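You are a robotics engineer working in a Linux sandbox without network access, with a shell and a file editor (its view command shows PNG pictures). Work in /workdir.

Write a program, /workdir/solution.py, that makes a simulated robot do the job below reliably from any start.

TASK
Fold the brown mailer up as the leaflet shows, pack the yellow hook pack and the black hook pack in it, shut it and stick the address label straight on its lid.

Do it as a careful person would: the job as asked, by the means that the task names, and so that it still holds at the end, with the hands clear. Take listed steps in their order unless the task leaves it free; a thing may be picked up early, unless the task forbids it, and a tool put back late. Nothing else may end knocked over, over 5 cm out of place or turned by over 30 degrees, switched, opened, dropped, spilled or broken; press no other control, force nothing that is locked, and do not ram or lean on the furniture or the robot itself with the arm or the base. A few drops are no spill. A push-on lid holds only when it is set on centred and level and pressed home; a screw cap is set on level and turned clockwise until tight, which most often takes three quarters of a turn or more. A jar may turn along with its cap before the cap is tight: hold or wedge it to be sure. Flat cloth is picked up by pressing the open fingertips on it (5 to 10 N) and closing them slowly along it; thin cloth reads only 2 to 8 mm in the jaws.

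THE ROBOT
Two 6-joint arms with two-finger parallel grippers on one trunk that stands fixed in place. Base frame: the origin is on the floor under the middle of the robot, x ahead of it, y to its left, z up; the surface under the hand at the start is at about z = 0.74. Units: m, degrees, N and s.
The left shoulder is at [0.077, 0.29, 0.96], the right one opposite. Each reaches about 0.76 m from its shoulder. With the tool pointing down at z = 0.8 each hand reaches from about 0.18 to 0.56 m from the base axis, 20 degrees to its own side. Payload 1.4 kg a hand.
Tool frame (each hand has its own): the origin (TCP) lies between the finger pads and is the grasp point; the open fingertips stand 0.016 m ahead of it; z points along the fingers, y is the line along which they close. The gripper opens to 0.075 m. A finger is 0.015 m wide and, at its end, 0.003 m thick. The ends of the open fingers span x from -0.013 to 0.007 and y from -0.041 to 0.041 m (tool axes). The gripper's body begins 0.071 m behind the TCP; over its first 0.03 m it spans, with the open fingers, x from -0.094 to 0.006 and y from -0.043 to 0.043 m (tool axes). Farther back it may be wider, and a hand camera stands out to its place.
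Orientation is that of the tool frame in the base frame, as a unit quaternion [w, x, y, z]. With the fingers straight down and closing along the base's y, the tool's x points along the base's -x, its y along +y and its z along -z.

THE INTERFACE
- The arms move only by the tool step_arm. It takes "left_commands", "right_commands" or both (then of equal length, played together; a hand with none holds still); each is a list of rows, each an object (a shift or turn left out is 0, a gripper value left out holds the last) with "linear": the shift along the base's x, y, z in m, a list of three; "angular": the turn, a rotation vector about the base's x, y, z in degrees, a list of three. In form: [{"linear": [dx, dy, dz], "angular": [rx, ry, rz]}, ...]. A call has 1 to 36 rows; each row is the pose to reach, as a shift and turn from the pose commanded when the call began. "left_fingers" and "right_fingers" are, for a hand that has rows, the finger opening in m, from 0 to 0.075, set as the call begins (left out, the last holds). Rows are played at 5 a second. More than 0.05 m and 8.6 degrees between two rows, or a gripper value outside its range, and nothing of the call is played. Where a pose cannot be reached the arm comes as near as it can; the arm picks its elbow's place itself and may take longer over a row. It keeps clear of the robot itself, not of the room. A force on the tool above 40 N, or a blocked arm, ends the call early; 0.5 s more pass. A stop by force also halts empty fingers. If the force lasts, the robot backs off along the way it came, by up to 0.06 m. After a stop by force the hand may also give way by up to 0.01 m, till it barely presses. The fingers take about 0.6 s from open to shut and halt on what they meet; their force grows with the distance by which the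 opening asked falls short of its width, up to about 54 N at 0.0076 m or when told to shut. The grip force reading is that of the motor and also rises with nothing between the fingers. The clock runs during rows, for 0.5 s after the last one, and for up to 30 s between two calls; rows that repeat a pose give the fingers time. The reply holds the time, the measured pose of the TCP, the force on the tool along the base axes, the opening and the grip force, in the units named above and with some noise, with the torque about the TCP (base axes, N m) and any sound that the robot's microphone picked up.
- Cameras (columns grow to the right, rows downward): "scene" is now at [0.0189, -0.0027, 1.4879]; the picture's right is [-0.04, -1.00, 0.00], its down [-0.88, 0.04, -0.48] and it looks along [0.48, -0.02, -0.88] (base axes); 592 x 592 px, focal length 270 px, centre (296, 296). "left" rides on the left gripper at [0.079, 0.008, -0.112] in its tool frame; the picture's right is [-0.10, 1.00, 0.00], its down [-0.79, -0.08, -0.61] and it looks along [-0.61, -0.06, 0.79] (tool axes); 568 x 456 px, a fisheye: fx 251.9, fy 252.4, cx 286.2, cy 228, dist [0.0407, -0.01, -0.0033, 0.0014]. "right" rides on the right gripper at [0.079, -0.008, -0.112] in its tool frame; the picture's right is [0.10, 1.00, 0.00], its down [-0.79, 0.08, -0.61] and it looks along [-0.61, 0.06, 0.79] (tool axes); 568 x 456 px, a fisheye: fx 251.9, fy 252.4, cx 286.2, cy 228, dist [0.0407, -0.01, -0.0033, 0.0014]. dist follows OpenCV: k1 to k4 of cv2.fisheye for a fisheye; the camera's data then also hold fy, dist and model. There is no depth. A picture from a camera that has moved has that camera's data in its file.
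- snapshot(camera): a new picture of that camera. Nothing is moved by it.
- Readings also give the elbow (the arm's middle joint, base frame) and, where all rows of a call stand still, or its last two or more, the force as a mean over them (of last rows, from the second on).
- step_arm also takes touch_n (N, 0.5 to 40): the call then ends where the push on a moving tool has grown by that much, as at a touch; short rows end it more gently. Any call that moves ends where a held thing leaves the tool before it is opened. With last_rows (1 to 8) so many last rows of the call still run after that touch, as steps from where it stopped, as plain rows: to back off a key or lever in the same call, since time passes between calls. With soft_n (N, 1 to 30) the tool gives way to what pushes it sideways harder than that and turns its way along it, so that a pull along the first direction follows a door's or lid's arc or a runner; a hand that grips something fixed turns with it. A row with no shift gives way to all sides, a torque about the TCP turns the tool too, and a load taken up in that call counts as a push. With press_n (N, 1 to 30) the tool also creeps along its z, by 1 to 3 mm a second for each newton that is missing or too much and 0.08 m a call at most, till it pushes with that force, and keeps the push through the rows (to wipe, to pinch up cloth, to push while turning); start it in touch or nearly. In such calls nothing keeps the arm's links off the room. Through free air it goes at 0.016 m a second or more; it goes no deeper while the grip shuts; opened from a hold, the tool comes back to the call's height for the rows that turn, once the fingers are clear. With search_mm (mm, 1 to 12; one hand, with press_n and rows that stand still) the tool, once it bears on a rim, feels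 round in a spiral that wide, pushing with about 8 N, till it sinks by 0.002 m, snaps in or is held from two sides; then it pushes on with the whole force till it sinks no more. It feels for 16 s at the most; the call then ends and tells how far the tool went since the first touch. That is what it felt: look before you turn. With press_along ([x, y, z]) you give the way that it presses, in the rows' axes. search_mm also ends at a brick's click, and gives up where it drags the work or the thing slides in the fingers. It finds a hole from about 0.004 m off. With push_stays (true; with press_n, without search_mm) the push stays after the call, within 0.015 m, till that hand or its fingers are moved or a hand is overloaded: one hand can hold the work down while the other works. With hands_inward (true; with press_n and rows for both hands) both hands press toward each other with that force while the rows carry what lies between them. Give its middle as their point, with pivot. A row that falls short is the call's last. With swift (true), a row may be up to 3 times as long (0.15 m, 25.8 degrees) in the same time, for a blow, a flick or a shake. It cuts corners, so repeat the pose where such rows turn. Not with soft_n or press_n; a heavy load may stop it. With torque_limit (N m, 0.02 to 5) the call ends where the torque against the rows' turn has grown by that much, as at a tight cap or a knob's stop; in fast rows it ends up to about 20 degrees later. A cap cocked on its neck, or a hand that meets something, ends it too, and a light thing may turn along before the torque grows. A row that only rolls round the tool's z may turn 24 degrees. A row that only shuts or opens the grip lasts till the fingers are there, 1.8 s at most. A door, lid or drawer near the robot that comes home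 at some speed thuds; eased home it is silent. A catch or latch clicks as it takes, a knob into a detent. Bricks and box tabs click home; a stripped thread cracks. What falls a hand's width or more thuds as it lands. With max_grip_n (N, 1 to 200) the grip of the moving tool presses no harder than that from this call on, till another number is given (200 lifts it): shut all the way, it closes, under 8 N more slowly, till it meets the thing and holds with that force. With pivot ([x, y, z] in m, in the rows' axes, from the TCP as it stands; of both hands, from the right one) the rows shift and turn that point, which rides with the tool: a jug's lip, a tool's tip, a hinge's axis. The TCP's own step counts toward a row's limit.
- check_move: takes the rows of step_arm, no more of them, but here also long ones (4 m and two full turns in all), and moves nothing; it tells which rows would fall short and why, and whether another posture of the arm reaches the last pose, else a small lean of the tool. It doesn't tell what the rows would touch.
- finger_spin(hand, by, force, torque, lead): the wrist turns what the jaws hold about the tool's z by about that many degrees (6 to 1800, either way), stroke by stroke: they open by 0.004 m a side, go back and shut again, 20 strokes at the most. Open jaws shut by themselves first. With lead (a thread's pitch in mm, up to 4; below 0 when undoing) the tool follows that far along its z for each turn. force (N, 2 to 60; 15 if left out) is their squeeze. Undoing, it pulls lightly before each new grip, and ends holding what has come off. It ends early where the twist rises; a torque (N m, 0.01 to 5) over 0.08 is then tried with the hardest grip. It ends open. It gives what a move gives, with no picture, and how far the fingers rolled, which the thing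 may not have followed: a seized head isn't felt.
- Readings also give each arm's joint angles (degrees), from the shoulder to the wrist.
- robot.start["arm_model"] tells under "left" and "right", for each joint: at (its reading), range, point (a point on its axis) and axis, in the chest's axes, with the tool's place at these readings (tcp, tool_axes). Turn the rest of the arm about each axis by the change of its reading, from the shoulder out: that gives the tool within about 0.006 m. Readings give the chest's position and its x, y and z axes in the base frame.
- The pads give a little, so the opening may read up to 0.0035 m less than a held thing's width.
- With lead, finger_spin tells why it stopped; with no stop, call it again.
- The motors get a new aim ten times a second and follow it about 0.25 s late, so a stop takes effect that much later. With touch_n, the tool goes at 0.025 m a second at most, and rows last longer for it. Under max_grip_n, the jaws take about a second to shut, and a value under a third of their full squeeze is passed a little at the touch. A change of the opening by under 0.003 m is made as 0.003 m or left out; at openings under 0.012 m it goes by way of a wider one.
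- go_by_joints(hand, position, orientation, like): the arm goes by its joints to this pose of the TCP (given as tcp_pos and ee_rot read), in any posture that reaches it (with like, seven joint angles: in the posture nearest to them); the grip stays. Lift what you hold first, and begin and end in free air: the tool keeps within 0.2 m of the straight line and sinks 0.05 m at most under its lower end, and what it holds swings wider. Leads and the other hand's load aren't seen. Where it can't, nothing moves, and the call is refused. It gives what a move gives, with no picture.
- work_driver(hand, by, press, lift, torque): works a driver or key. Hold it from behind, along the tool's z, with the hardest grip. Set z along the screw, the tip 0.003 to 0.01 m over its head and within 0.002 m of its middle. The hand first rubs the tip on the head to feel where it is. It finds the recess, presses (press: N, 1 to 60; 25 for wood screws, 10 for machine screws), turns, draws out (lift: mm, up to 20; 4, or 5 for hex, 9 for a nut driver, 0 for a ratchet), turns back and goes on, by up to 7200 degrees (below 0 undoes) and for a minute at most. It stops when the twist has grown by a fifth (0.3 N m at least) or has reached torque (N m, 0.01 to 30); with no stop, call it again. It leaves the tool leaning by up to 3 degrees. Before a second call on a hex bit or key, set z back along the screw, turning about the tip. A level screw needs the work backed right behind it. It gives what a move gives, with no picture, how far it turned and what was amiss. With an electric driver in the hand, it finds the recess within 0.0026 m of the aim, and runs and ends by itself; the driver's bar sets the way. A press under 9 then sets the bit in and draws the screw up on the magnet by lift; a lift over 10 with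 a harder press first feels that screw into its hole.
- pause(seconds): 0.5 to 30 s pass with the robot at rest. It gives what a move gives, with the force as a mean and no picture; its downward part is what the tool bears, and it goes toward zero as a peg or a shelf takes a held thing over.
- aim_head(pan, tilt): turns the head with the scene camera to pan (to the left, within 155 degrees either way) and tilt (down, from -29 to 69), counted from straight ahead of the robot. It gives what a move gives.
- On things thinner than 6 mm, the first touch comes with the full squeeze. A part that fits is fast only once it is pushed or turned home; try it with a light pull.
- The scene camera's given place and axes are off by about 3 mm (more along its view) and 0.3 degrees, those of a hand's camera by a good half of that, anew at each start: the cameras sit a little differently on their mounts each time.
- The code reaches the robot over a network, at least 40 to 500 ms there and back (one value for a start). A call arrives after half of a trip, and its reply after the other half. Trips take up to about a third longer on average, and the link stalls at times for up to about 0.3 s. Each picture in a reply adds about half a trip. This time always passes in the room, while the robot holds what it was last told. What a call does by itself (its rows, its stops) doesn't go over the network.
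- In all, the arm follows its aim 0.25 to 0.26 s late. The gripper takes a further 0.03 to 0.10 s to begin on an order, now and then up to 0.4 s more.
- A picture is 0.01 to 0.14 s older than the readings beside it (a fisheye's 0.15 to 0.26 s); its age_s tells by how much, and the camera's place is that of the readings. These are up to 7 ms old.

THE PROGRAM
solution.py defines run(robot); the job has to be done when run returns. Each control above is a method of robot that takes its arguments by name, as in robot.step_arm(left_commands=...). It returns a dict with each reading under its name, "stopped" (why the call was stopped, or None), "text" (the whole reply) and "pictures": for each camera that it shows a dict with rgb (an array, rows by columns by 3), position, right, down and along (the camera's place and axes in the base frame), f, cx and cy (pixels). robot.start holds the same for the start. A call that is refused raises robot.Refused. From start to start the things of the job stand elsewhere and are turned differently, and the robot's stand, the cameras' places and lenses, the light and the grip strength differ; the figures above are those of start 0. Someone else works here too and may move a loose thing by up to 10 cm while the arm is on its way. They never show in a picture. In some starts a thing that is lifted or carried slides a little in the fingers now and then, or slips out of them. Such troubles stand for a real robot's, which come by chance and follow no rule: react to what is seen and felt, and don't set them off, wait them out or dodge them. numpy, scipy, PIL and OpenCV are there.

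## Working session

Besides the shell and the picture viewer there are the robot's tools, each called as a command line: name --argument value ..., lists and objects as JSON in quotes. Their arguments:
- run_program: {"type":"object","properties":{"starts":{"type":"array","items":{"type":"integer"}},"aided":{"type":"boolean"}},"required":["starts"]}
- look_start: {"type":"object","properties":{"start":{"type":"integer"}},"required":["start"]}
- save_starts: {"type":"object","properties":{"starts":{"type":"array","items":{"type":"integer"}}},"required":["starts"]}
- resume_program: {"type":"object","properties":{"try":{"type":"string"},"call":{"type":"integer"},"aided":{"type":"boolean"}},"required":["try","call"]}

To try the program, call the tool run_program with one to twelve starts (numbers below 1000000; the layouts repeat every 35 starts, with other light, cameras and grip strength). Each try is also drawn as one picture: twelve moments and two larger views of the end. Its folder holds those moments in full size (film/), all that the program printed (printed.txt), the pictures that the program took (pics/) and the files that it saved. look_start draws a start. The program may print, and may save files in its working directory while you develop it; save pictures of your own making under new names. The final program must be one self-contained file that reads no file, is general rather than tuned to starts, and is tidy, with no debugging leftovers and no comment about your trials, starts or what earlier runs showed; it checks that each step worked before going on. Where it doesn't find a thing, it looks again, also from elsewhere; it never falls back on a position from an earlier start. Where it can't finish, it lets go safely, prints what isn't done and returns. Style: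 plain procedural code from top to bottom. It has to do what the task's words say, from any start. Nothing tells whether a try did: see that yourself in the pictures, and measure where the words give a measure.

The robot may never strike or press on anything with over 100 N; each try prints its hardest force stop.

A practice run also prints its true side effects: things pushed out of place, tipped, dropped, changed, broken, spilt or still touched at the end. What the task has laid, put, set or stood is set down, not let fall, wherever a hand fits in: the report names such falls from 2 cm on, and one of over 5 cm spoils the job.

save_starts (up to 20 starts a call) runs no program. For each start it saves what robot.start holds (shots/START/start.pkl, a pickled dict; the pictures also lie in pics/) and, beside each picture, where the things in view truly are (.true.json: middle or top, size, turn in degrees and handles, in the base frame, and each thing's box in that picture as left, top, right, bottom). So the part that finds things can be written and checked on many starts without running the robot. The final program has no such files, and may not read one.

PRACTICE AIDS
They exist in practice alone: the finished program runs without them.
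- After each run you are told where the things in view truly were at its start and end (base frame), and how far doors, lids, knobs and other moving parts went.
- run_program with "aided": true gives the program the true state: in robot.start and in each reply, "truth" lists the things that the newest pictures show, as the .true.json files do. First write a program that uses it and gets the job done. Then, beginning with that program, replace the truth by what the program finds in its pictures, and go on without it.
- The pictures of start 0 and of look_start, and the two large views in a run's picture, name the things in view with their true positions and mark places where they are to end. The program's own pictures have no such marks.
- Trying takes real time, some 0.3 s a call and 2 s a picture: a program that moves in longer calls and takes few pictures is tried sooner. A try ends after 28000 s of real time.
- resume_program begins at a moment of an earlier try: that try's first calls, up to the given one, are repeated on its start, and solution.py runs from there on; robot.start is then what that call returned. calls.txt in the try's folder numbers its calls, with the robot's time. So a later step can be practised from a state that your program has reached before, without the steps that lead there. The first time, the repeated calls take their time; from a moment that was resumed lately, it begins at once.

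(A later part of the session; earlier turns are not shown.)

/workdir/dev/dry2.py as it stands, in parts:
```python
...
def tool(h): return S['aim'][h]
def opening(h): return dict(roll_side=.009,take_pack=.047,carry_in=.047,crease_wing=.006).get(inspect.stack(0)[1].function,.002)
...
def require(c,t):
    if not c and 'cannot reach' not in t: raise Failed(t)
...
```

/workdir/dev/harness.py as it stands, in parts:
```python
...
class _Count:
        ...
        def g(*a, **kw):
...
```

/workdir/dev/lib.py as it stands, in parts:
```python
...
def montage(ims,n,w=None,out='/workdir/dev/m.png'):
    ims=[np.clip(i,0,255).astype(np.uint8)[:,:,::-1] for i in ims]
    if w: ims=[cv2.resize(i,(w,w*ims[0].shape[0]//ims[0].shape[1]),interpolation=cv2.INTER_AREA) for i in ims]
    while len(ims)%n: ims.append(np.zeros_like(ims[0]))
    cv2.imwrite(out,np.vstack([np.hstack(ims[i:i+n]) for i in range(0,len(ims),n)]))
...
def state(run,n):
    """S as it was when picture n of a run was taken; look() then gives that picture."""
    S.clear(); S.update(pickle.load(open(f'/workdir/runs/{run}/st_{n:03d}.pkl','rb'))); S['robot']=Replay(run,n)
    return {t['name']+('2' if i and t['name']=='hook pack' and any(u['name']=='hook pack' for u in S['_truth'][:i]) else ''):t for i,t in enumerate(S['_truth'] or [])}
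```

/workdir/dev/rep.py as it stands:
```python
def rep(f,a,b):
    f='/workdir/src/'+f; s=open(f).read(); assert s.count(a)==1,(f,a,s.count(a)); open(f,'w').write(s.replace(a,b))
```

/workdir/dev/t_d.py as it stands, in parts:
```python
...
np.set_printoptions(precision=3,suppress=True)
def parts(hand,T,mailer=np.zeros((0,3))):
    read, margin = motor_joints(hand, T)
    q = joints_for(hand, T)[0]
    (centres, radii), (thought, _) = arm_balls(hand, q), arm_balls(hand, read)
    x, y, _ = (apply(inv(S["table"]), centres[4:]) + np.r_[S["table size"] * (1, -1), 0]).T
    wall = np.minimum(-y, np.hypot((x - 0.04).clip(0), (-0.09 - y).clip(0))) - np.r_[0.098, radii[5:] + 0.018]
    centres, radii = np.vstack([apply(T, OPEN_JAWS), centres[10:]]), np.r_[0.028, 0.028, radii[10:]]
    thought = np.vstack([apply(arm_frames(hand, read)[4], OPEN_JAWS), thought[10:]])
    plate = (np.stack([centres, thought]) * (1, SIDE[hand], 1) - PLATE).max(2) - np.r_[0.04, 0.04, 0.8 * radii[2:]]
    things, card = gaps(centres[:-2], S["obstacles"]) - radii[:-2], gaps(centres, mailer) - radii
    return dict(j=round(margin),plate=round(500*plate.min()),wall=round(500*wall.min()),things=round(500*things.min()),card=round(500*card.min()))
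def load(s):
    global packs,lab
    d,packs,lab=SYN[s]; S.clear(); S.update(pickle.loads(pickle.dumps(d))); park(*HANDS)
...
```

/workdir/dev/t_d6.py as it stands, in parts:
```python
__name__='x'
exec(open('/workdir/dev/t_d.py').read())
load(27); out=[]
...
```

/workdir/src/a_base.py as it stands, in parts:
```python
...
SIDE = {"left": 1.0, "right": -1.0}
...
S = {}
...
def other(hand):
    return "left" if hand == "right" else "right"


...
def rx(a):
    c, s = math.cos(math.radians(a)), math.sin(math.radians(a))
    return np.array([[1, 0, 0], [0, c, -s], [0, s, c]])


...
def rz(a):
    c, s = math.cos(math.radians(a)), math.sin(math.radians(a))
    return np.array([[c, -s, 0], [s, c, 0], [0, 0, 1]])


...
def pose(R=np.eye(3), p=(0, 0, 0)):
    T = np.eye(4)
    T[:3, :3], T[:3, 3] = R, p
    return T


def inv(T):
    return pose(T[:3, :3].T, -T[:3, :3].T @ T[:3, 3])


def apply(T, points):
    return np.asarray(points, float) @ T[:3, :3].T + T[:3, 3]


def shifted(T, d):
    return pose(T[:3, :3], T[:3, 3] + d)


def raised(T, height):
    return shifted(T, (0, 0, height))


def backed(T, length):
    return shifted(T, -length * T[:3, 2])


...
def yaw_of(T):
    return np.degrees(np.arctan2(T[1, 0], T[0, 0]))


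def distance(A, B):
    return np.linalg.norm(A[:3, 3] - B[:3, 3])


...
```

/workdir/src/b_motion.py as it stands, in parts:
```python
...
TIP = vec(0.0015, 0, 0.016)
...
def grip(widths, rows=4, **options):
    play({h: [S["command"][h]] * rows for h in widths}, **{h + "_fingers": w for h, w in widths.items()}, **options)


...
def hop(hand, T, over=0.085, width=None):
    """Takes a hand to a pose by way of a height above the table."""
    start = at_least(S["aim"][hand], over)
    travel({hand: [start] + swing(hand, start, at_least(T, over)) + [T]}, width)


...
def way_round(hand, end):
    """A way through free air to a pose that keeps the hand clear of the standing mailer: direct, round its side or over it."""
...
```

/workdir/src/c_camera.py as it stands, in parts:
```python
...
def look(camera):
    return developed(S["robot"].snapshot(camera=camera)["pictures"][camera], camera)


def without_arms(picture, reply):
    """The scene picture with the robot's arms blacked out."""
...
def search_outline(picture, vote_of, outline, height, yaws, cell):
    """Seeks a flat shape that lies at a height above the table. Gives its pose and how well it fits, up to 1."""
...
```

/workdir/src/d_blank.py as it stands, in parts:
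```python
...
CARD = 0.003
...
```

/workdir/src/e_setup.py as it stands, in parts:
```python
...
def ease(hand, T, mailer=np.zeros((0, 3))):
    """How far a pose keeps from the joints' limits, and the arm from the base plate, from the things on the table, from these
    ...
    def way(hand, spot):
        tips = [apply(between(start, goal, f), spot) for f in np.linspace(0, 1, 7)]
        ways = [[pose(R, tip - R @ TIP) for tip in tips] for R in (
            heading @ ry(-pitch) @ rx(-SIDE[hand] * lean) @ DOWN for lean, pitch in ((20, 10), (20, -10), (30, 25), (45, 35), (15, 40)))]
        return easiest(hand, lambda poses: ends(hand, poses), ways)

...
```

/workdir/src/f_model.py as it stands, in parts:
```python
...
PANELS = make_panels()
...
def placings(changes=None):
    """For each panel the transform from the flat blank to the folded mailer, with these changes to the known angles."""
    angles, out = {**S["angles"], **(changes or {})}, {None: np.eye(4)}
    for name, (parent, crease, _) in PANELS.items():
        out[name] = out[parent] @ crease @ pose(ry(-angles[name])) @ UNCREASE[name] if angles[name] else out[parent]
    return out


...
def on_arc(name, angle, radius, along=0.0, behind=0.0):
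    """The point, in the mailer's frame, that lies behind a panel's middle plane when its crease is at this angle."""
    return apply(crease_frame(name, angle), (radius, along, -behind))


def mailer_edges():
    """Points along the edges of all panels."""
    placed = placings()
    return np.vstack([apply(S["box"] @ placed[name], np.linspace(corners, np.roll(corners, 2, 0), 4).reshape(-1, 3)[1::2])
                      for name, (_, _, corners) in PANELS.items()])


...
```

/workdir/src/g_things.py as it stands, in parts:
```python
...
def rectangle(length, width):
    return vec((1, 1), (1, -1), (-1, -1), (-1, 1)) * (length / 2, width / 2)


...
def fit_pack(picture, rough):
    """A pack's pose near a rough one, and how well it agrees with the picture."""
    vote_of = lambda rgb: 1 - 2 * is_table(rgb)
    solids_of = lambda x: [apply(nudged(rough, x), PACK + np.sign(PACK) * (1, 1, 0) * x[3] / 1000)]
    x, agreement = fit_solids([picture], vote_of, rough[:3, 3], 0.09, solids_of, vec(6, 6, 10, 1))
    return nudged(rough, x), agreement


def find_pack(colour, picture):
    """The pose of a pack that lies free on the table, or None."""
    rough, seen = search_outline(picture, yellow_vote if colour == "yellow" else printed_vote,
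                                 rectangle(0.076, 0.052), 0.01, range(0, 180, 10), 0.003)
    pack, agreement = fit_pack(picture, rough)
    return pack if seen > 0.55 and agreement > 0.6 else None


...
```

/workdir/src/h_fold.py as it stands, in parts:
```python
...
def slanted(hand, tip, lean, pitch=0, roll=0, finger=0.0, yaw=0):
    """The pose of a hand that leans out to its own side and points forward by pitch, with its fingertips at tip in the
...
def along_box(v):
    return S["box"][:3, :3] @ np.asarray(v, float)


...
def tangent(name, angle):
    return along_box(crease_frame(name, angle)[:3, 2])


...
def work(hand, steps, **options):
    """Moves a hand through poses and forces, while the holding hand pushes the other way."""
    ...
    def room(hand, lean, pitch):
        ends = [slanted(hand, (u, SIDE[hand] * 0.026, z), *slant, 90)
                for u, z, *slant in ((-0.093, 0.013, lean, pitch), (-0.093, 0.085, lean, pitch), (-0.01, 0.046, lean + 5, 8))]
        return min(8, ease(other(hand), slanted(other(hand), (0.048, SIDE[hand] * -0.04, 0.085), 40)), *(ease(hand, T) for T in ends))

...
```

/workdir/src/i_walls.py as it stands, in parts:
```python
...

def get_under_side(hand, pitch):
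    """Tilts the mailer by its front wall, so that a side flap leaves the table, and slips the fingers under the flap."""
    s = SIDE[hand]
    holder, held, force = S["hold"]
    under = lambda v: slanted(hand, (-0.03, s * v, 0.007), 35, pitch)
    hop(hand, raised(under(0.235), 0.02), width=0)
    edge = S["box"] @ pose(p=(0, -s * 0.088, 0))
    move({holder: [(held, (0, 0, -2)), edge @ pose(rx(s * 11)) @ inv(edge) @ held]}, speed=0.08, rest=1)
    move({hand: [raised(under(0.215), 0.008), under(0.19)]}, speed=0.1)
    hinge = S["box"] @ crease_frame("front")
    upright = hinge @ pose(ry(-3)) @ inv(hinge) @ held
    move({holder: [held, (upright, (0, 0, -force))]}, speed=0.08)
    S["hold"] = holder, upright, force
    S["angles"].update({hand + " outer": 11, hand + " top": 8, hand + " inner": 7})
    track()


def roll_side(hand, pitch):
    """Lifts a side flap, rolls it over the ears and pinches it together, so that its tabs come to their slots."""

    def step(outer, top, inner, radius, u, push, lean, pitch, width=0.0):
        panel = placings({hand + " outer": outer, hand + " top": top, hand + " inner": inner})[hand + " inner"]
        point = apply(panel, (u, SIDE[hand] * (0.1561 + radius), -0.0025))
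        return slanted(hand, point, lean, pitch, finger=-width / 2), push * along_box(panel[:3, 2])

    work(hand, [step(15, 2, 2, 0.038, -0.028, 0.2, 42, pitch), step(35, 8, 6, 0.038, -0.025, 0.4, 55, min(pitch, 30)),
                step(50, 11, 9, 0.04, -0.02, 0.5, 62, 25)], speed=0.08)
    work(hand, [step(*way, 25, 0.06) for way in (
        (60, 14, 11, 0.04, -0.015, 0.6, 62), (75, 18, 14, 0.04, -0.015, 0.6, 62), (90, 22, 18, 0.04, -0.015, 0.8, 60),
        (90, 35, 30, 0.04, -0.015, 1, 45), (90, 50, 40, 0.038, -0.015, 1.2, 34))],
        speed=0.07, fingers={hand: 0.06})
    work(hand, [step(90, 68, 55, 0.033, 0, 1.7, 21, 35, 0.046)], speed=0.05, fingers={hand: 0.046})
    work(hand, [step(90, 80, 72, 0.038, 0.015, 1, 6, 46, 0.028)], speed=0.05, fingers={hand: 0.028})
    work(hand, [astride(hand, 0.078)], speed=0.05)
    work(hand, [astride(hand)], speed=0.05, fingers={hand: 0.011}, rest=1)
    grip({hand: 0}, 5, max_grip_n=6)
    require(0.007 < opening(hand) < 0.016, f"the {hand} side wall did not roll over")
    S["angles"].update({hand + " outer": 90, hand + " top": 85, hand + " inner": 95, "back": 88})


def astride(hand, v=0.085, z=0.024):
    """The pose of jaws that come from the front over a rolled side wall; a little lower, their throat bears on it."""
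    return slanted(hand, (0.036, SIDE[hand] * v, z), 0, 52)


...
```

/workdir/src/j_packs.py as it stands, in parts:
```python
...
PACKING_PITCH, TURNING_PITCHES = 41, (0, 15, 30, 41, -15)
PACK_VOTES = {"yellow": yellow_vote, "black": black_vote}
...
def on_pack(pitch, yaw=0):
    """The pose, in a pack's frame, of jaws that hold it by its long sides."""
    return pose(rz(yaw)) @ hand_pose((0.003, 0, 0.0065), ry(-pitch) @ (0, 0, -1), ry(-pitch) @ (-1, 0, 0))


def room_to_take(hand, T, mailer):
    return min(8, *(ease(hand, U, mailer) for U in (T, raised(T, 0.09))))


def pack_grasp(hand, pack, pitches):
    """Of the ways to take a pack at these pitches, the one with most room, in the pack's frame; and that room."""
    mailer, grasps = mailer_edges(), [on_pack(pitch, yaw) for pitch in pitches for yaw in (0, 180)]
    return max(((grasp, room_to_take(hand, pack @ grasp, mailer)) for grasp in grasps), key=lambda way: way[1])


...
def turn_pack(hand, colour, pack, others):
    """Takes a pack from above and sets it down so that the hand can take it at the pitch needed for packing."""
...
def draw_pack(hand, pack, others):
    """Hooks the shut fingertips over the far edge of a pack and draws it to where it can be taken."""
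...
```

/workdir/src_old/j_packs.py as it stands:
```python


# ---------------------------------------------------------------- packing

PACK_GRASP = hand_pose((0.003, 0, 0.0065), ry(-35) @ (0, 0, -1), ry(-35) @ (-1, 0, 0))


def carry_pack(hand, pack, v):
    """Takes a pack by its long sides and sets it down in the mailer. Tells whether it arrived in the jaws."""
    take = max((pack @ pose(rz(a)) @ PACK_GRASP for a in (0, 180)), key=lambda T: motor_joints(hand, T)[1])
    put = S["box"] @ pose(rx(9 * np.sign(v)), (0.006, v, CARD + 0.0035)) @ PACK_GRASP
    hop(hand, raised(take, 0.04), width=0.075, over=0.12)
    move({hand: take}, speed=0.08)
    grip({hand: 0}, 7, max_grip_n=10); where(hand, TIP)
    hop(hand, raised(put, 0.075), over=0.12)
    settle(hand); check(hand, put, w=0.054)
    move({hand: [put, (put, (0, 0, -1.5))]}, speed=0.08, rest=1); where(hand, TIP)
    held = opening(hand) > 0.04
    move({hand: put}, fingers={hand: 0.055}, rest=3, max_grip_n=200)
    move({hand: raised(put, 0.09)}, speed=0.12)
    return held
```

```bash
cd /workdir && cat > /tmp/e.py <<'EOF'
exec(open('dev/rep.py').read())
f='src/i_walls.py'; s=open(f).read()
a=s.index('def roll_side'); b=s.index('def astride')
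s=s[:a]+'''def on_side(hand, outer, top, inner, radius, u, push, lean, pitch, width=0.0):
    """The pose of jaws whose inner fingertip is on a side flap's inner wall, at these angles of its creases, and their push."""
    panel = placings({hand + " outer": outer, hand + " top": top, hand + " inner": inner})[hand + " inner"]
    point = apply(panel, (u, SIDE[hand] * (0.1561 + radius), -0.0025))
    return slanted(hand, point, lean, pitch, finger=-width / 2), push * along_box(panel[:3, 2])


def raise_flat_side(hand, pitch):
    """Lifts a side flap upright by its far end, which begins to curl it."""
    work(hand, [on_side(hand, *way) for way in (
        (15, 2, 2, 0.038, -0.028, 0.2, 42, pitch), (35, 8, 6, 0.038, -0.025, 0.4, 55, min(pitch, 30)), (50, 11, 9, 0.04, -0.02, 0.5, 62, 25))], speed=0.08)
    work(hand, [on_side(hand, *way, 25, 0.06) for way in (
        (60, 14, 11, 0.04, -0.015, 0.6, 62), (75, 18, 14, 0.04, -0.015, 0.6, 62), (90, 22, 18, 0.04, -0.015, 0.8, 60))],
        speed=0.07, fingers={hand: 0.06})


def raise_curled_side(hand):
    """Pushes a side flap that has sprung back upright again, with the outer finger on its outer wall."""
    name = hand + " outer"
    behind = lambda angle: slanted(hand, on_arc(name, angle, 0.038, SIDE[hand] * 0.015, 0.002), 60, 25, finger=0.03)
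    hop(hand, backed(behind(38), 0.035), 0.1, 0.06)
    work(hand, [behind(38)] + [(behind(angle), tangent(name, angle)) for angle in (55, 72, 90)], speed=0.07)


def follow_holder(before):
    """Takes the mailer to have slid along with the holding hand, as that gave way from an earlier pose."""
    holder, held, force = S["hold"]
    now = tool(holder)
    slide = pose(rz(yaw_of(now @ inv(before))), apply(now, TIP) * (1, 1, 0)) @ pose(p=apply(before, TIP) * (-1, -1, 0))
    if distance(slide @ S["box"], S["box"]) > 0.005:
        S.update(box=slide @ S["box"], hold=(holder, slide @ held, force))


def roll_side(hand, before):
    """Rolls an upright side flap over the ears and pinches it together, so that its tabs come to their slots.
    before: the holding hand's pose when the mailer was last seen."""
    work(hand, [on_side(hand, *way, 25, 0.06) for way in ((90, 35, 30, 0.04, -0.015, 1, 45), (90, 50, 40, 0.038, -0.015, 1.2, 34))], speed=0.07)
    follow_holder(before)
    work(hand, [on_side(hand, 90, 68, 55, 0.033, 0, 1.7, 21, 35, 0.046)], speed=0.05, fingers={hand: 0.046})
    work(hand, [on_side(hand, 90, 80, 72, 0.038, 0.015, 1, 6, 46, 0.028)], speed=0.05, fingers={hand: 0.028})
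    work(hand, [astride(hand, 0.078)], speed=0.05)
    work(hand, [astride(hand)], speed=0.05, fingers={hand: 0.011}, rest=1)
    grip({hand: 0}, 5, max_grip_n=6)
    if opening(hand) > 0.014:
        grip({hand: 0.026})
        work(hand, [astride(hand, z=0.032)])
        grip({hand: 0}, 6, max_grip_n=14)
    require(0.007 < opening(hand) < 0.016, f"the {hand} side wall did not roll over")
    S["angles"].update({hand + " outer": 90, hand + " top": 85, hand + " inner": 95, "back": 88})


'''+s[b:]
open(f,'w').write(s)
rep('i_walls.py','''            get_under_side(hand, pitch)
        else:
            hop(hand, slanted(hand, (-0.03, SIDE[hand] * 0.18, 0.03), 42, pitch), 0.1, 0)
        roll_side(hand, pitch)
''','''            get_under_side(hand, pitch)
        before = tool(other(hand))
        if S["angles"][hand + " top"] + S["angles"][hand + " inner"] > 55:
            raise_curled_side(hand)
        else:
            if S["angles"][hand + " outer"] >= 25:
                hop(hand, slanted(hand, (-0.03, SIDE[hand] * 0.18, 0.03), 42, pitch), 0.1, 0)
            raise_flat_side(hand, pitch)
        roll_side(hand, before)
''')
EOF
python3 /tmp/e.py; grep -n "^def tangent" -A4 src/*.py | cut -d- -f3-; grep -n "^def yaw_of" -A3 src/*.py| cut -d- -f3-; python3 - <<'EOF'
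exec(open('/workdir/dev/lib.py').read())
S['angles']={n:0. for n in PANELS}
print(on_arc('left outer',90,.038,.015,.002)*1000,on_arc('right outer',90,.038,-.015,.002)*1000)
EOF
sed -n 23,145p src/j_packs.py; awk '/===== put_in_pack_yellow/{n++} n==1' runs/106_start27/log.txt | cut -c1-170 | head -24
```

```text
src/h_fold.py:28:def tangent(name, angle):
    return along_box(crease_frame(name, angle)[:3, 2])


def hold(hand, u, v, lean, pitch=0, roll=0, force=23, width=0, yaw=0):
src/a_base.py:98:def yaw_of(T):
    return np.degrees(np.arctan2(T[1, 0], T[0, 0]))


[-15.   90.2  39.5] [-15.  -90.2  39.5]
def packed():
    """For each pack that lies in the mailer, how far it lies left of the middle."""
    park(*HANDS)
    if track("lid") < 0.7:
        find_mailer()
    picture, floor, found = look("scene"), raised(S["box"], CARD), {}
    starts = [vec(*x) for x in itertools.product((-16, 0, 16), range(-48, 49, 16), range(0, 180, 45))]
    for colour, vote_of in PACK_VOTES.items():
        x, agreement = fit_solids([picture], vote_of, floor[:3, 3], 0.12, lambda x: [apply(nudged(floor, x), PACK)], vec(6, 6, 10), starts)
        if agreement > 0.25 and abs(x[0]) < 35 and abs(x[1]) < 60:
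            found[colour] = x[1] / 1000
    return found


def on_pack(pitch, yaw=0):
    """The pose, in a pack's frame, of jaws that hold it by its long sides."""
    return pose(rz(yaw)) @ hand_pose((0.003, 0, 0.0065), ry(-pitch) @ (0, 0, -1), ry(-pitch) @ (-1, 0, 0))


def room_to_take(hand, T, mailer):
    return min(8, *(ease(hand, U, mailer) for U in (T, raised(T, 0.09))))


def pack_grasp(hand, pack, pitches):
    """Of the ways to take a pack at these pitches, the one with most room, in the pack's frame; and that room."""
    mailer, grasps = mailer_edges(), [on_pack(pitch, yaw) for pitch in pitches for yaw in (0, 180)]
    return max(((grasp, room_to_take(hand, pack @ grasp, mailer)) for grasp in grasps), key=lambda way: way[1])


def take_pack(hand, colour, pack, grasp):
    """Looks at a pack from close by and grips it."""
    go_round(hand, raised(pack @ grasp, 0.09), 0.075)
    seen, agreement = fit_pack(look(hand), pack)
    require(agreement > 0.6 and distance(seen, pack) < 0.02, f"the {colour} pack is no longer where it was")
    move({hand: [raised(seen @ grasp, 0.04), seen @ grasp]}, speed=0.08)
    grip({hand: 0}, 7, max_grip_n=10)
    require(0.042 < opening(hand) < 0.053, f"the {colour} pack was not caught")
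    S["carried"] = seen @ grasp


def put_down(hand, T, width):
    move({hand: [raised(T, 0.06), T, (T, (0, 0, -1.5))]}, speed=0.08, rest=1)
    move({hand: T}, fingers={hand: width}, rest=3, max_grip_n=200)
    del S["carried"]


def room_to_lay(place, others, mailer):
    """How far a pack at this place keeps from the table's edges, the mailer and the other packs, in steps of 2 mm."""
    return 500 * min(on_table_by(place[:3, 3]) - 0.06, np.linalg.norm((mailer - place[:3, 3])[:, :2], axis=1).min() - 0.06,
                     *(distance(place, T) - 0.095 for T in others))


def turn_pack(hand, colour, pack, others):
    """Takes a pack from above and sets it down so that the hand can take it at the pitch needed for packing."""
    grasp, mailer = pack_grasp(hand, pack, TURNING_PITCHES)[0], mailer_edges()
    places = [shifted(pack, (dx, dy, 0)) @ pose(rz(yaw)) for dx in (0, -0.07, 0.07, -0.14) for dy in (0, 0.07, -0.07) for yaw in range(0, 360, 30)]
    place = max(places, key=lambda place: min(room_to_lay(place, others, mailer) + 6, room_to_take(hand, place @ grasp, mailer),
                                              pack_grasp(hand, place, [PACKING_PITCH])[1]) - 10 * distance(place, pack))
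    take_pack(hand, colour, pack, grasp)
    move({hand: raised(S["carried"], 0.09)})
    go_round(hand, raised(place @ grasp, 0.09))
    put_down(hand, raised(place @ grasp, 0.002), 0.075)
    move({hand: raised(place @ grasp, 0.12)})


def draw_pack(hand, pack, others):
    """Hooks the shut fingertips over the far edge of a pack and draws it to where it can be taken."""
    mailer, toward = mailer_edges(), np.degrees(np.arctan2(pack[1, 3] - 0.3 * SIDE[hand], pack[0, 3] - 0.06))

    def hook(heading, roll):
        R = rz(heading) @ ry(-45) @ rz(-SIDE[hand] * roll)
        edge = 1 / np.max(np.abs(rz(heading)[:, 0] @ pack[:3, :2]) / PACK[:, :2].max(0))
        return hand_pose(pack[:3, 3] + rz(heading) @ (edge + 0.015, 0, 0.009), R @ (0, 0, -1), R @ (-1, 0, 0))

    def merit(way):
        T, pull = way
        rooms = [room_to_take(hand, T, mailer) + 4, room_to_take(hand, shifted(T, pull), mailer),
                 pack_grasp(hand, shifted(pack, pull), TURNING_PITCHES)[1] - 3, *(room_to_lay(shifted(pack, f * pull), others, mailer) + 5 for f in (0.5, 1))]
        return np.dot(np.minimum(np.array(rooms) - 5, 0), (4, 4, 1, 0.5, 1)) - 10 * np.linalg.norm(pull)

    T, pull = max(((hook(toward + a, roll), rz(toward + a) @ (-length, 0, 0))
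                   for a in range(-60, 61, 15) for roll in (90, 45, -90) for length in (0.07, 0.12, 0.17)), key=merit)
    require(room_to_take(hand, T, mailer) > -4, "a pack is out of reach")
    go_round(hand, raised(T, 0.09), 0)
    move({hand: [T, (T, (0, 0, -1.5)), (shifted(T, pull), vec(0, 0, -1.5) + unit(pull)), raised(shifted(T, 0.95 * pull), 0.09)]}, speed=0.07)


def ready_pack(hand, colour):
    """Finds a pack and, if need be, draws it closer and turns it. Gives its pose and the grasp for packing it."""
    for moves_left in range(4, -1, -1):
        pack = seek(colour + " pack", lambda picture: find_pack(colour, picture), hand)
        grasp, room = pack_grasp(hand, pack, [PACKING_PITCH])
        if room > 0:
            return pack, grasp
        require(moves_left, f"the {colour} pack could not be laid ready")
        park(*HANDS)
        picture = without_arms(look("scene"), S["reply"])
        others = [T for T in (find_pack(c, picture) for c in PACK_VOTES if c != colour) if T is not None]
        if pack_grasp(hand, pack, TURNING_PITCHES)[1] > 0:
            turn_pack(hand, colour, pack, others)
        else:
            draw_pack(hand, pack, others)


def carry_in(colour, v):
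    """Takes a pack by its long sides and sets it down in the mailer, this far left of the middle."""
    hand = "left"
    take_pack(hand, colour, *ready_pack(hand, colour))
    put = S["box"] @ pose(rx(9 * np.sign(v)), (0.002, v, CARD + 0.0035)) @ on_pack(PACKING_PITCH)
    before = shifted(put, along_box((-0.035, 0, 0.1)))
    move({hand: raised(S["carried"], 0.09)})
    go_round(hand, before)
    require(opening(hand) > 0.04, f"the {colour} pack slipped out of the fingers")
    move({hand: raised(put, 0.09)})
    put_down(hand, put, 0.055)
    move({hand: [raised(put, 0.05), before]}, speed=0.12)


def put_in_pack(colour):
    inside = packed()
    if colour not in inside:
        carry_in(colour, 0.032 if sum(inside.values()) < 0 else -0.032)
        require(colour in packed(), f"the {colour} pack is not in the mailer")
===== put_in_pack_yellow t=642 lfe=90 rfe=90 lbe=90 lo=90 lt=94 li=86 ro=90 rt=80 ri=99 lw=13
274 park>travel L(-129,350,440)d(-1,4,-4)F(-1,1,-0)w0.0 R(-171,-506,440)d(-0,-3,0)F(-0,1,-3)w0.0 |  box+1,-3,-1
275 track>track PIC scene
   track 0.96 box-2,-3,-0 lid 4/-999 at [376.7 210.8] 11
276 put_in_pack>packed PIC scene
277 park>travel L(-136,348,440)d(-1,5,-4)F(0,0,-2)w0.0 R(-168,-508,440)d(-0,-3,0)F(0,1,-3)w0.0 |  box-2,-3,-0
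278 ready_pack>seek PIC scene
279 ready_pack>seek PIC left
280 go_round>travel L(-114,293,244)d(-2,0,-2)F(-2,-2,-1)w0.0 |  box-2,-3,-0
281 ready_pack>seek PIC scene
282 ready_pack>seek PIC left
283 park>travel L(-136,348,440)d(-4,-0,1)F(1,-0,2)w0.0 R(-168,-508,440)d(-0,-3,1)F(-0,1,-3)w0.0 |  box-2,-3,-0
284 carry_in>ready_pack PIC scene
FAILED Failed('a pack is out of reach') 
285 clear_hands L(-140,348,441)d(-2,1,3)F(1,0,-2)w0.0 |  box-2,-3,-0
286 clear_hands>grip L(-140,348,441)d(-2,0,4)F(0,0,-1)w20.0 |  box-2,-3,-0
287 clear_hands L(-140,348,441)d(-2,0,4)F(-1,-0,-1)w20.0 |  box-2,-3,-0
288 park>travel L(-136,348,440)d(-1,0,-1)F(-0,-1,4)w20.0 |  box-2,-3,-0
289 clear_hands R(-168,-511,441)d(0,-2,-0)F(1,3,-2)w0.0 |  box-2,-3,-0
290 clear_hands>grip R(-168,-511,441)d(0,-2,-0)F(-1,0,-1)w20.0 |  box-2,-3,-0
291 clear_hands R(-168,-511,441)d(0,-2,-0)F(-1,-0,1)w20.0 |  box-2,-3,-0
292 park>travel R(-168,-508,440)d(-3,-0,1)F(0,-2,4)w20.0 |  box-2,-3,-0
293 park>travel L(-136,348,440)d(-1,0,-1)F(0,1,1)w20.0 R(-168,-508,440)d(-3,-0,1)F(0,-1,2)w20.0 |  box-2,-3,-0
294 track>track PIC scene
```

```bash
cd /workdir && cat > /tmp/t.py <<'EOF'
exec(open('/workdir/dev/lib.py').read())
ims=[]
for n in (278,279,281,282):
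    t=state('106_start27',n); cam='scene' if n in (278,281) else 'left'
    p=look(cam); q=without_arms(p,S['reply']) if cam=='scene' else p
    ims.append(cv2.resize(q['colour'],(450,420)))
    for c in ('yellow','black'):
        rough, seen = search_outline(q, yellow_vote if c == "yellow" else printed_vote, rectangle(0.076, 0.052), 0.01, range(0, 180, 10), 0.003)
        pack, ag = fit_pack(q, rough); print(n,c,pack[:2,3]*1000,round(yaw_of(pack)),'%.2f %.2f'%(seen,ag))
print([(k,v['centre'],v['yaw']) for k,v in t.items() if 'pack' in k], S['table'][:2,3],yaw_of(S['table']),S['table size'])
montage(ims,4)
EOF
export OMP_NUM_THREADS=1 OPENBLAS_NUM_THREADS=1; python3 /tmp/t.py; grep -n "^def ease" -A22 src/*.py | cut -d- -f3-
```

```text
278 yellow [185.1 472.4] -153 0.38 0.85
278 black [777.1 172.7] 69 0.44 0.47
279 yellow [855.5 290.8] 167 0.22 0.44
279 black [644.2 777.8] 173 0.53 0.06
281 yellow [128.9 314.1] 91 0.18 0.75
281 black [777.3 172.3] 69 0.43 0.46
282 yellow [182.4 471.3] -154 0.84 0.85
282 black [115.4 636. ] 125 0.83 0.97
[('hook pack', [0.184, 0.468, 0.749], 26.0), ('hook pack2', [0.119, 0.631, 0.749], -55.0)] [0.5 0.4] 45.0 [0.3 0.5]
src/e_setup.py:5:def ease(hand, T, mailer=np.zeros((0, 3))):
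    """How far a pose keeps from the joints' limits, and the arm from the base plate, from the things on the table, from these
    points of the mailer and from the table's left end, where a wall may stand; in degrees, or steps of 2 mm. Below 0 it is not to be had."""
    read, margin = motor_joints(hand, T)
    q = joints_for(hand, T)[0]
    (centres, radii), (thought, _) = arm_balls(hand, q), arm_balls(hand, read)
    x, y, _ = (apply(inv(S["table"]), centres[4:]) + np.r_[S["table size"] * (1, -1), 0]).T
    wall = np.minimum(-y, np.hypot((x - 0.04).clip(0), (-0.09 - y).clip(0))) - np.r_[0.098, radii[5:] + 0.018]
    centres, radii = np.vstack([apply(T, OPEN_JAWS), centres[10:]]), np.r_[0.028, 0.028, radii[10:]]
    thought = np.vstack([apply(arm_frames(hand, read)[4], OPEN_JAWS), thought[10:]])
    plate = (np.stack([centres, thought]) * (1, SIDE[hand], 1) - PLATE).max(2) - np.r_[0.04, 0.04, 0.8 * radii[2:]]
    things, card = gaps(centres[:-2], S["obstacles"]) - radii[:-2], gaps(centres, mailer) - radii
    return min(margin, 500 * min(plate.min(), wall.min(), things.min(), card.min()))


def gaps(centres, tops):
    """For each centre, its distance from the nearest of the posts that reach from the table up to these tops."""
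    offsets = centres[:, None] - tops
    offsets[..., 2] = offsets[..., 2].clip(0)
    return np.linalg.norm(offsets, axis=2).min(1, initial=1)


def on_table_by(points):
```

View /workdir/dev/m.png

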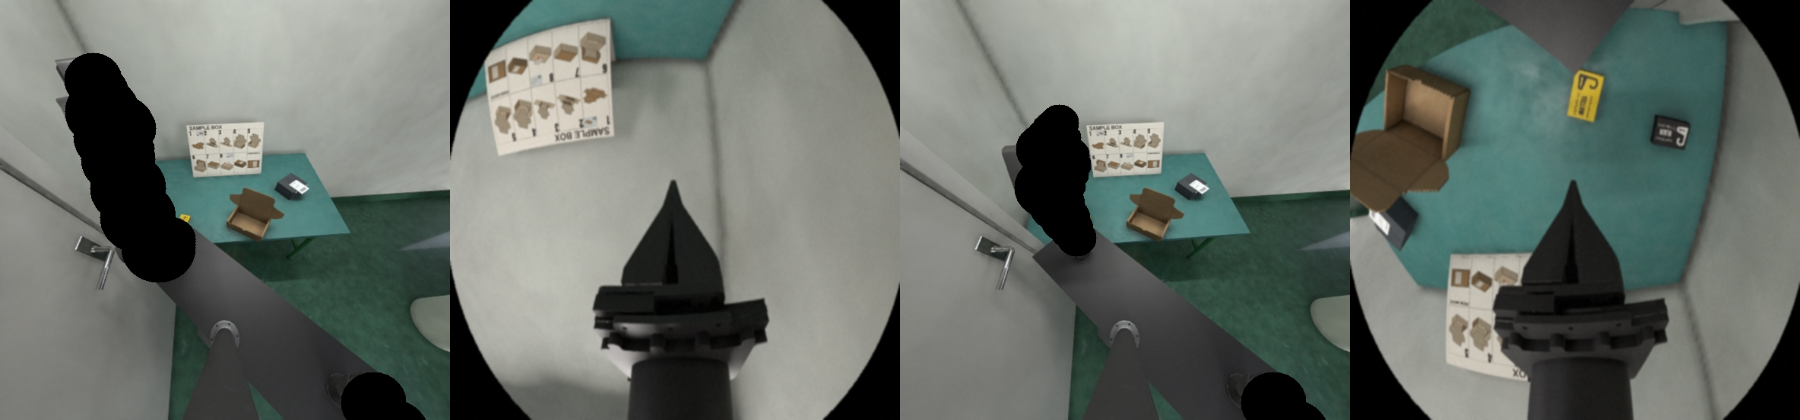

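```bash
cd /workdir && grep -n "TURNING_PITCHES =\|PACKING_PITCH =" src/*.py; cat > /tmp/t.py <<'EOF'
exec(open('/workdir/dev/lib.py').read())
src=open('/workdir/dev/t_d.py').read(); exec(src[src.index('def parts'):src.index('def load')])
t=state('106_start27',282); pack=find_pack('yellow',look('left')); m=mailer_edges()
for pitch in (-15,0,10,20,30,45,60):
  for yaw in (0,180):
    T=pack@on_pack(pitch,yaw); print(pitch,yaw,parts('left',T,m),parts('left',raised(T,.09),m)) if ease('left',T)>-25 else 0
print(S['error']['left'].round(1))
EOF
python3 /tmp/t.py; python3 - <<'EOF'
import pickle,numpy as np
SYN=pickle.load(open('/workdir/dev/syn.pkl','rb'))
for s in range(35):
    d,packs,lab=SYN[s]; print(s,[tuple((p[:2,3]*1000).round().astype(int).tolist()) for p in packs if p[0,3]<.3],end=' ') if any(p[0,3]<.3 for p in packs) else 0
EOF
```

```text
src/j_packs.py:5:PACKING_PITCH, TURNING_PITCHES = 41, (0, 15, 30, 41, -15)
-15 180 {'j': 48, 'plate': -1, 'wall': 63, 'things': 9, 'card': 76} {'j': 29, 'plate': -1, 'wall': 61, 'things': 53, 'card': 79}
0 180 {'j': 36, 'plate': -8, 'wall': 57, 'things': 15, 'card': 80} {'j': 42, 'plate': -4, 'wall': 57, 'things': 60, 'card': 84}
10 180 {'j': 27, 'plate': -13, 'wall': 54, 'things': 18, 'card': 81} {'j': 36, 'plate': -6, 'wall': 54, 'things': 63, 'card': 89}
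20 180 {'j': 17, 'plate': -20, 'wall': 51, 'things': 21, 'card': 82} {'j': 27, 'plate': -8, 'wall': 51, 'things': 65, 'card': 92}
[-0.6 -0.   0.3 -2.2 -2.7  0.6  0.2 -0.3  0.3 -7.5  6.2  0.9  0.1 -0.  -0.2  2.   2.9 -3.3  1.   0.1]
4 [(224, 516)] 15 [(146, 635)] 27 [(184, 468), (119, 631)] 
```

```bash
cd /workdir && cat > /tmp/e.py <<'EOF'
exec(open('dev/rep.py').read())
rep('j_packs.py','''PACKING_PITCH, TURNING_PITCHES = 41, (0, 15, 30, 41, -15)
''','''PACKING_PITCH = 41
''')
s=open('src/j_packs.py').read()
a=s.index('def pack_grasp'); b=s.index('def take_pack')
s=s[:a]+'''def pack_grasp(hand, pack, packing=False):
    """Of the ways to take a pack, for packing it or only for moving it, the one with most room, in the pack's frame; and that room."""
    ways = [(0, PACKING_PITCH)] if packing else itertools.product((0, 0.015, -0.015), (0, 15, 30, 41, -15, -25))
    mailer, grasps = mailer_edges(), [pose(p=(off, 0, 0)) @ on_pack(pitch, yaw) for off, pitch in ways for yaw in (0, 180)]
    return max(((grasp, room_to_take(hand, pack @ grasp, mailer)) for grasp in grasps), key=lambda way: way[1])


'''+s[b:]
s=s.replace(', TURNING_PITCHES)',')').replace('[PACKING_PITCH])','packing=True)')
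open('src/j_packs.py','w').write(s)
EOF
python3 /tmp/e.py; grep -n "PITCHES" src/*.py dev/dry2.py; cat > /tmp/t.py <<'EOF'
exec(open('/workdir/dev/lib.py').read())
t=state('106_start27',282); pic=look('left'); packs={c:find_pack(c,pic) for c in PACK_VOTES}; m=mailer_edges()
for c,pack in packs.items():
    t0=time.time(); g,r=pack_grasp('left',pack); print(c,r,g[:3,3]*1000,g[:3,2],pack_grasp('left',pack,True)[1],time.time()-t0)
take_pack=lambda *a:S.update(carried=a[2]@a[3]); go_round=lambda *a:print('go',a[1][:3,3]*1000,ease('left',a[1])); put_down=lambda h,T,w:print('put',T[:3,3]*1000,ease(h,T)); move=lambda *a,**k:0
for c,pack in packs.items():
    t0=time.time(); turn_pack('left',c,pack,[p for k,p in packs.items() if k!=c]); print(time.time()-t0)
t0=time.time(); draw_pack('left',packs['black'],[]); print(time.time()-t0)
EOF
python3 /tmp/t.py
```

```text
yellow 7.84146514366808 [-26.1   0.   20.4] [ 0.4 -0.  -0.9] -41.71833724859046 0.1278672218322754
black 8 [-3.7  0.  21.1] [ 0.5  0.  -0.9] 2.02739541183607 0.1272745132446289
go [241.  564.8 850.4] 19.427873783352098
put [241.  564.8 762.4] 12.280517257991598
1.6663305759429932
go [118.8 634.4 851.1] 17.250253296327482
put [118.8 634.4 763.1] 16.253250301070956
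1.6914772987365723
go [ 83.8 663.3 851.1] 4.280966996607321
10.321725606918335
```

```bash
cd /workdir && grep -B7 -A1 "FAILED" runs/106_start23/log.txt | cut -c1-180; echo; grep -B6 -A4 "stopped" runs/106_start6/log.txt | cut -c1-330 | grep -A10 -B1 "^19[7-9]" | head -13; echo; grep -B5 "cannot reach" runs/106_start6/log.txt | cut -c1-180
```

```text
277 go_round>travel L(-30,31,113)d(-2,2,-2)F(-2,4,1)w47.0 | Lid=4 lw=16 box-23,-129,+47
278 put_in_pack>carry_in L(5,31,103)d(2,-5,3)F(-4,2,3)w47.0 | Lid=1 lw=14 box-2,-143,+46
279 carry_in>put_down L(5,31,13)d(-6,1,-5)F(-1,0,2)w47.0 |  box+17,-158,+45
280 carry_in>put_down L(5,31,13)d(-7,3,-6)F(-2,-0,3)w55.0 |  box+17,-158,+45
281 put_in_pack>carry_in L(-30,31,113)d(-2,1,-1)F(3,-1,-1)w55.1 |  box+17,-158,+45
282 park>travel L(-17,142,440)d(1,2,-4)F(1,-2,0)w55.1 R(-105,-491,440)d(2,-0,-1)F(-1,-1,0)w0.0 |  box+17,-158,+45
283 track>track PIC scene
FAILED Failed('the mailer is not where it was') Lid=2 T=1 lw=13
284 clear_hands L(-15,145,435)d(1,2,-3)F(1,-2,-2)w55.1 |  box+17,-158,+45
--
435 stick_label>press_label L(-36,-20,65)d(-4,3,-2)F(1,-1,8)w0.0 |  
436 stick_label>leave_label L(-36,-20,73)d(-4,4,-3)F(0,-0,-2)w0.0 |  
437 step_aside>travel L(0,210,130)d(-2,2,-1)F(-5,-1,0)w0.0 R(0,-210,130)d(-0,1,-2)F(-5,-3,0)w74.9 |  
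438 park>travel L(-82,220,440)d(-4,1,1)F(-1,0,-4)w0.0 R(-94,-420,440)d(2,0,-1)F(0,3,-4)w74.9 |  
439 track>track PIC scene
   track 0.98  at [398.1 102.1] 1
440 stick_label>labelled PIC scene
FAILED Failed('the label does not lie on the lid') lt=93
441 clear_hands L(-85,220,440)d(-3,0,-0)F(1,0,-4)w0.0 |  

197 fold_side>roll_side L(-57,40,34)d(0,1,0)F(0,-1,10)w2.3 R(5,-74,44)d(-6,2,0)F(1,1,4)w46.0 | rt=99 ri=17 box-5,-1,+0
198 fold_side>roll_side L(-57,40,34)d(1,1,0)F(0,-1,9)w2.3 R(16,-74,31)d(-4,-0,1)F(0,1,2)w28.1 | ri=51 box-5,+0,+1
199 fold_side>roll_side L(-57,40,34)d(1,1,0)F(-2,1,10)w2.3 R(36,-78,24)d(-6,3,-0)F(-4,-4,2)w28.1 | ri=58 box-3,+1,+1
200 fold_side>roll_side L(-57,40,34)d(3,2,0)F(-3,-1,9)w2.3 R(36,-85,24)d(-3,4,2)F(-1,2,-1)w12.5 | rt=69 ri=105 box-2,+2,+2
201 roll_side>grip R(36,-85,24)d(-3,2,2)F(-0,1,-1)w8.6 | rbe=90 rt=75 box-1,+2,+1
202 fold_side>lock_side L(-57,40,34)d(3,2,0)F(-2,1,9)w2.3 R(36,-85,17)d(0,6,13)F(-3,-2,14)w8.6 |  box-1,+2,+1
203 lock_side>grip R(36,-85,17)d(1,6,10)F(0,0,-0)w13.7 | rt=92 ri=88 box-0,+0,+1 !! heard: click, click | stopped in row 1 (right hand): the force on the tool passed its limit at 40 N (the readings are from after the stop); the commanded pose is now the measured one
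FAILED Failed('a move was cut short: stopped in row 1 (right hand): the force on the tool passed its limit at 40 N (the readings are from after the stop); the commanded pose is now the measured one') F=91 lfe=90 rfe=90 lbe=90 rbe=90 lo=90 lt=81 li=99 ro=90 rt=92 ri=88
204 clear_hands L(-56,42,33)d(0,0,-0)F(-0,-0,1)w2.3 |  box-0,+0,+1
205 clear_hands>grip L(-56,42,33)d(0,0,-0)F(-1,-1,1)w22.2 |  box-0,+0,+1
206 clear_hands L(-56,70,74)d(-1,3,-1)F(0,-1,-2)w22.2 |  box-0,+0,+1
207 clear_hands L(-56,70,100)d(-1,2,-1)F(0,-1,-2)w22.2 |  box-0,+0,+1

440 lay_label>seek PIC scene
441 lay_label>seek PIC right
442 go_round>travel R(-104,-355,244)d(-4,-3,-5)F(-3,0,-1)w74.9 |  
443 lay_label>seek PIC scene
444 lay_label>seek PIC right
FAILED Failed('the right arm cannot reach its pose') F=89 Lid=91 lt=84 ro=90 rt=93 ri=86 rw=96
```

```bash
cd /workdir && awk '/===== put_in_pack_black/{n++} n==1' runs/106_start23/log.txt | cut -c1-200 | head -26; grep -n "^def step_aside" -B14 -A6 src/h_fold.py | cut -d- -f2-
```

```text
===== put_in_pack_black t=503 F=90 B=91 Lid=1 T=1 lfe=90 lo=90 lt=94 li=86 lw=12
246 park>travel L(-16,142,440)d(2,1,-2)F(-1,-1,-2)w55.1 R(-107,-491,440)d(2,-0,-2)F(0,1,-1)w0.0 |  box-1,-2,-0
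247 track>track PIC scene
   track 0.95 box-2,-2,+0 lid 3/1 at [348.4 181.2] 8
248 put_in_pack>packed PIC scene
249 park>travel L(-17,142,440)d(2,1,-2)F(0,-1,-2)w55.1 R(-105,-491,440)d(2,-0,-2)F(-1,-0,-1)w0.0 |  box-2,-2,+0
250 ready_pack>seek PIC scene
251 ready_pack>seek PIC left
252 go_round>travel L(-40,146,244)d(-4,2,-1)F(1,1,2)w55.1 |  box-2,-2,+0
253 ready_pack>seek PIC scene
254 ready_pack>seek PIC left
255 park>travel L(-17,142,440)d(-5,-0,-0)F(-0,1,-5)w55.1 R(-105,-491,440)d(2,-0,-2)F(-0,-0,-1)w0.0 |  box-2,-2,+0
256 carry_in>ready_pack PIC scene
257 go_round>travel L(196,85,96)d(-2,1,-1)F(-6,1,0)w75.0 |  box-2,-2,+0
258 turn_pack>take_pack PIC left
259 turn_pack>take_pack L(202,84,6)d(-2,0,-1)F(1,0,1)w75.0 |  box-2,-2,+0
260 take_pack>grip L(202,84,6)d(-4,1,-4)F(-3,1,0)w47.2 |  box-2,-2,+0
261 ready_pack>turn_pack L(202,84,96)d(-4,1,-4)F(-3,1,-2)w47.2 |  box-2,-2,+0
262 go_round>travel L(194,88,96)d(-2,2,-2)F(-4,1,-0)w47.2 |  box-2,-2,+0
263 turn_pack>put_down L(194,88,8)d(-4,2,-5)F(4,-1,1)w47.2 |  box-2,-2,+0
264 turn_pack>put_down L(194,88,8)d(-5,3,-6)F(1,0,0)w75.0 |  box-2,-2,+0
265 ready_pack>turn_pack L(194,88,126)d(-3,3,-3)F(-1,-0,-3)w75.0 |  box-2,-2,+0
266 park>travel L(-17,142,440)d(-3,0,1)F(0,-2,-3)w75.0 R(-105,-491,440)d(2,-0,-2)F(0,-0,-0)w0.0 |  box-2,-2,+0
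267 ready_pack>seek PIC scene
268 ready_pack>seek PIC left
269 go_round>travel L(-40,146,244)d(-2,1,-2)F(1,0,1)w75.0 |  box-2,-2,+0
    way: rows of the angle, the place along the crease, and the hand's lean, pitch and roll."""
    way = np.array(way, float)
    legs = [np.linspace(a, b, 1 + max(1, int(abs(b[0] - a[0]) / 12)))[1:] for a, b in zip(way, way[1:])]
    work(hand, [(slanted(hand, on_arc(name, angle, radius, along, 0.0045), *attitude), spring(name, angle) / radius * tangent(name, angle))
                for angle, along, *attitude in np.vstack([way[:1]] + legs)], speed=0.07, rest=rest)


def way_aside(hand):
    """The way to a pose out at a hand's own side, from where it does not hide the mailer."""
    up = at_least(S["aim"][hand], 0.09)
    aside = [slanted(hand, (u, SIDE[hand] * v, 0.13), 15, 15, 45) for u, v in ((0, 0.21), (0.04, 0.24), (-0.05, 0.18))]
    return [up] + swing(hand, up, easiest(hand, lambda T: [T], aside))


98:def step_aside(*hands):
    travel({hand: way_aside(hand) for hand in hands})
    for hand in hands:
        renew_command(hand)


# ---------------------------------------------------------------- the front and the back wall
```

```bash
cd /workdir && awk '/===== put_in_pack_black/{n++} n==1' runs/106_start23/log.txt | cut -c1-200 | sed -n 27,35p; cat > /tmp/t.py <<'EOF'
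exec(open('/workdir/dev/lib.py').read())
t=state('106_start23',273)
print(S['table'][:2,3],S['table size'],S['box'][:2,3])
p=look('left'); pack=find_pack('black',p); g,r=pack_grasp('left',pack,True); print(r)
S['aim']['left']=raised(pack@g,.09); v=.032
put = S["box"] @ pose(rx(9 * np.sign(v)), (0.002, v, CARD + 0.0035)) @ on_pack(PACKING_PITCH)
before = shifted(put, along_box((-0.035, 0, 0.1)))
m=mailer_edges()
for T in [S['aim']['left']]+way_round('left',before): B=inv(S['box'])@T; print((apply(B,TIP)*1000).round(),B[:3,2].round(1),B[:3,0].round(1),round(ease('left',T,m)),round(ease('left',T)))
EOF
python3 /tmp/t.py
```

```text
270 ready_pack>seek PIC scene
271 ready_pack>seek PIC left
272 go_round>travel L(187,92,97)d(-2,-1,-1)F(-4,2,0)w75.0 |  box-2,-2,+0
273 carry_in>take_pack PIC left
274 carry_in>take_pack L(190,95,7)d(-1,1,-1)F(-0,0,1)w75.0 |  box-2,-2,+0
275 take_pack>grip L(190,95,7)d(-3,3,-3)F(-2,1,1)w47.0 |  box-2,-2,+0
276 put_in_pack>carry_in L(190,95,97)d(-2,3,-3)F(0,1,-1)w47.0 |  box-2,-2,+0
277 go_round>travel L(-30,31,113)d(-2,2,-2)F(-2,4,1)w47.0 | Lid=4 lw=16 box-23,-129,+47
278 put_in_pack>carry_in L(5,31,103)d(2,-5,3)F(-4,2,3)w47.0 | Lid=1 lw=14 box-2,-143,+46
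[0.6 0.1] [0.3 0.5] [0.3 0.2]Traceback (most recent call last):
  File "/tmp/t.py", line 4, in <module>
    p=look('left'); pack=find_pack('black',p); g,r=pack_grasp('left',pack,True); print(r)
                                                   ~~~~~~~~~~^^^^^^^^^^^^^^^^^^
  File "<string>", line 1668, in pack_grasp
  File "<string>", line 1668, in <genexpr>
ValueError: matmul: Input operand 0 does not have enough dimensions (has 0, gufunc core with signature (n?,k),(k,m?)->(n?,m?) requires 1)
```

```bash
cd /workdir && sed -i "s/^p=look('left'); pack=find_pack('black',p); g,r=.*/print('aim',S['aim']['left'][:3,3]*1000)/; s/^S\['aim'\]\['left'\]=raised(pack@g,.09); v=.032/v=.032/" /tmp/t.py && python3 /tmp/t.py
```

```text
[0.6 0.1] [0.3 0.5] [0.3 0.2]
aim [518.9 289.5 849.6]
[187.  92.  97.] [ 0.2  0.6 -0.8] [-0.3 -0.7 -0.7] 28 31
[187. 109.  97.] [ 0.2  0.6 -0.8] [-0.3 -0.7 -0.7] 27 34
[187. 127.  97.] [ 0.2  0.6 -0.8] [-0.3 -0.7 -0.7] 28 37
[187. 144.  97.] [ 0.2  0.6 -0.8] [-0.3 -0.7 -0.7] 28 40
[187. 161.  97.] [ 0.2  0.6 -0.8] [-0.3 -0.7 -0.7] 27 43
[187. 178.  97.] [ 0.2  0.6 -0.8] [-0.3 -0.7 -0.7] 28 46
[187. 196.  97.] [ 0.2  0.6 -0.8] [-0.3 -0.7 -0.7] 27 48
[187. 213.  97.] [ 0.2  0.6 -0.8] [-0.3 -0.7 -0.7] 26 49
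[187. 230.  97.] [ 0.2  0.6 -0.8] [-0.3 -0.7 -0.7] 28 50
[160. 230.  99.] [ 0.3  0.6 -0.7] [-0.4 -0.6 -0.7] 6 53
[134. 231. 101.] [ 0.4  0.5 -0.7] [-0.5 -0.6 -0.7] -11 56
[107. 231. 103.] [ 0.5  0.5 -0.7] [-0.6 -0.5 -0.7] 5 47
[ 80. 231. 105.] [ 0.5  0.4 -0.7] [-0.6 -0.4 -0.7] 12 38
[ 52. 231. 107.] [ 0.6  0.4 -0.7] [-0.7 -0.3 -0.7] 12 30
[ 25. 231. 109.] [ 0.6  0.3 -0.7] [-0.7 -0.1 -0.7] 14 14
[ -2. 230. 111.] [ 0.6  0.2 -0.7] [-0.8 -0.  -0.7] 7 7
[-30. 230. 113.] [ 0.7  0.1 -0.7] [-0.8  0.1 -0.6] 9 9
[-30. 205. 113.] [ 0.7  0.1 -0.7] [-0.8  0.1 -0.6] 9 9
[-30. 180. 113.] [ 0.7  0.1 -0.7] [-0.8  0.1 -0.6] 9 9
[-30. 155. 113.] [ 0.7  0.1 -0.7] [-0.8  0.1 -0.6] 9 9
[-30. 130. 113.] [ 0.7  0.1 -0.7] [-0.8  0.1 -0.6] 9 9
[-30. 106. 113.] [ 0.7  0.1 -0.7] [-0.8  0.1 -0.6] 9 9
[-30.  81. 113.] [ 0.7  0.1 -0.7] [-0.8  0.1 -0.6] 9 9
[-30.  56. 113.] [ 0.7  0.1 -0.7] [-0.8  0.1 -0.6] 9 9
[-30.  31. 113.] [ 0.7  0.1 -0.7] [-0.8  0.1 -0.6] 9 9
```

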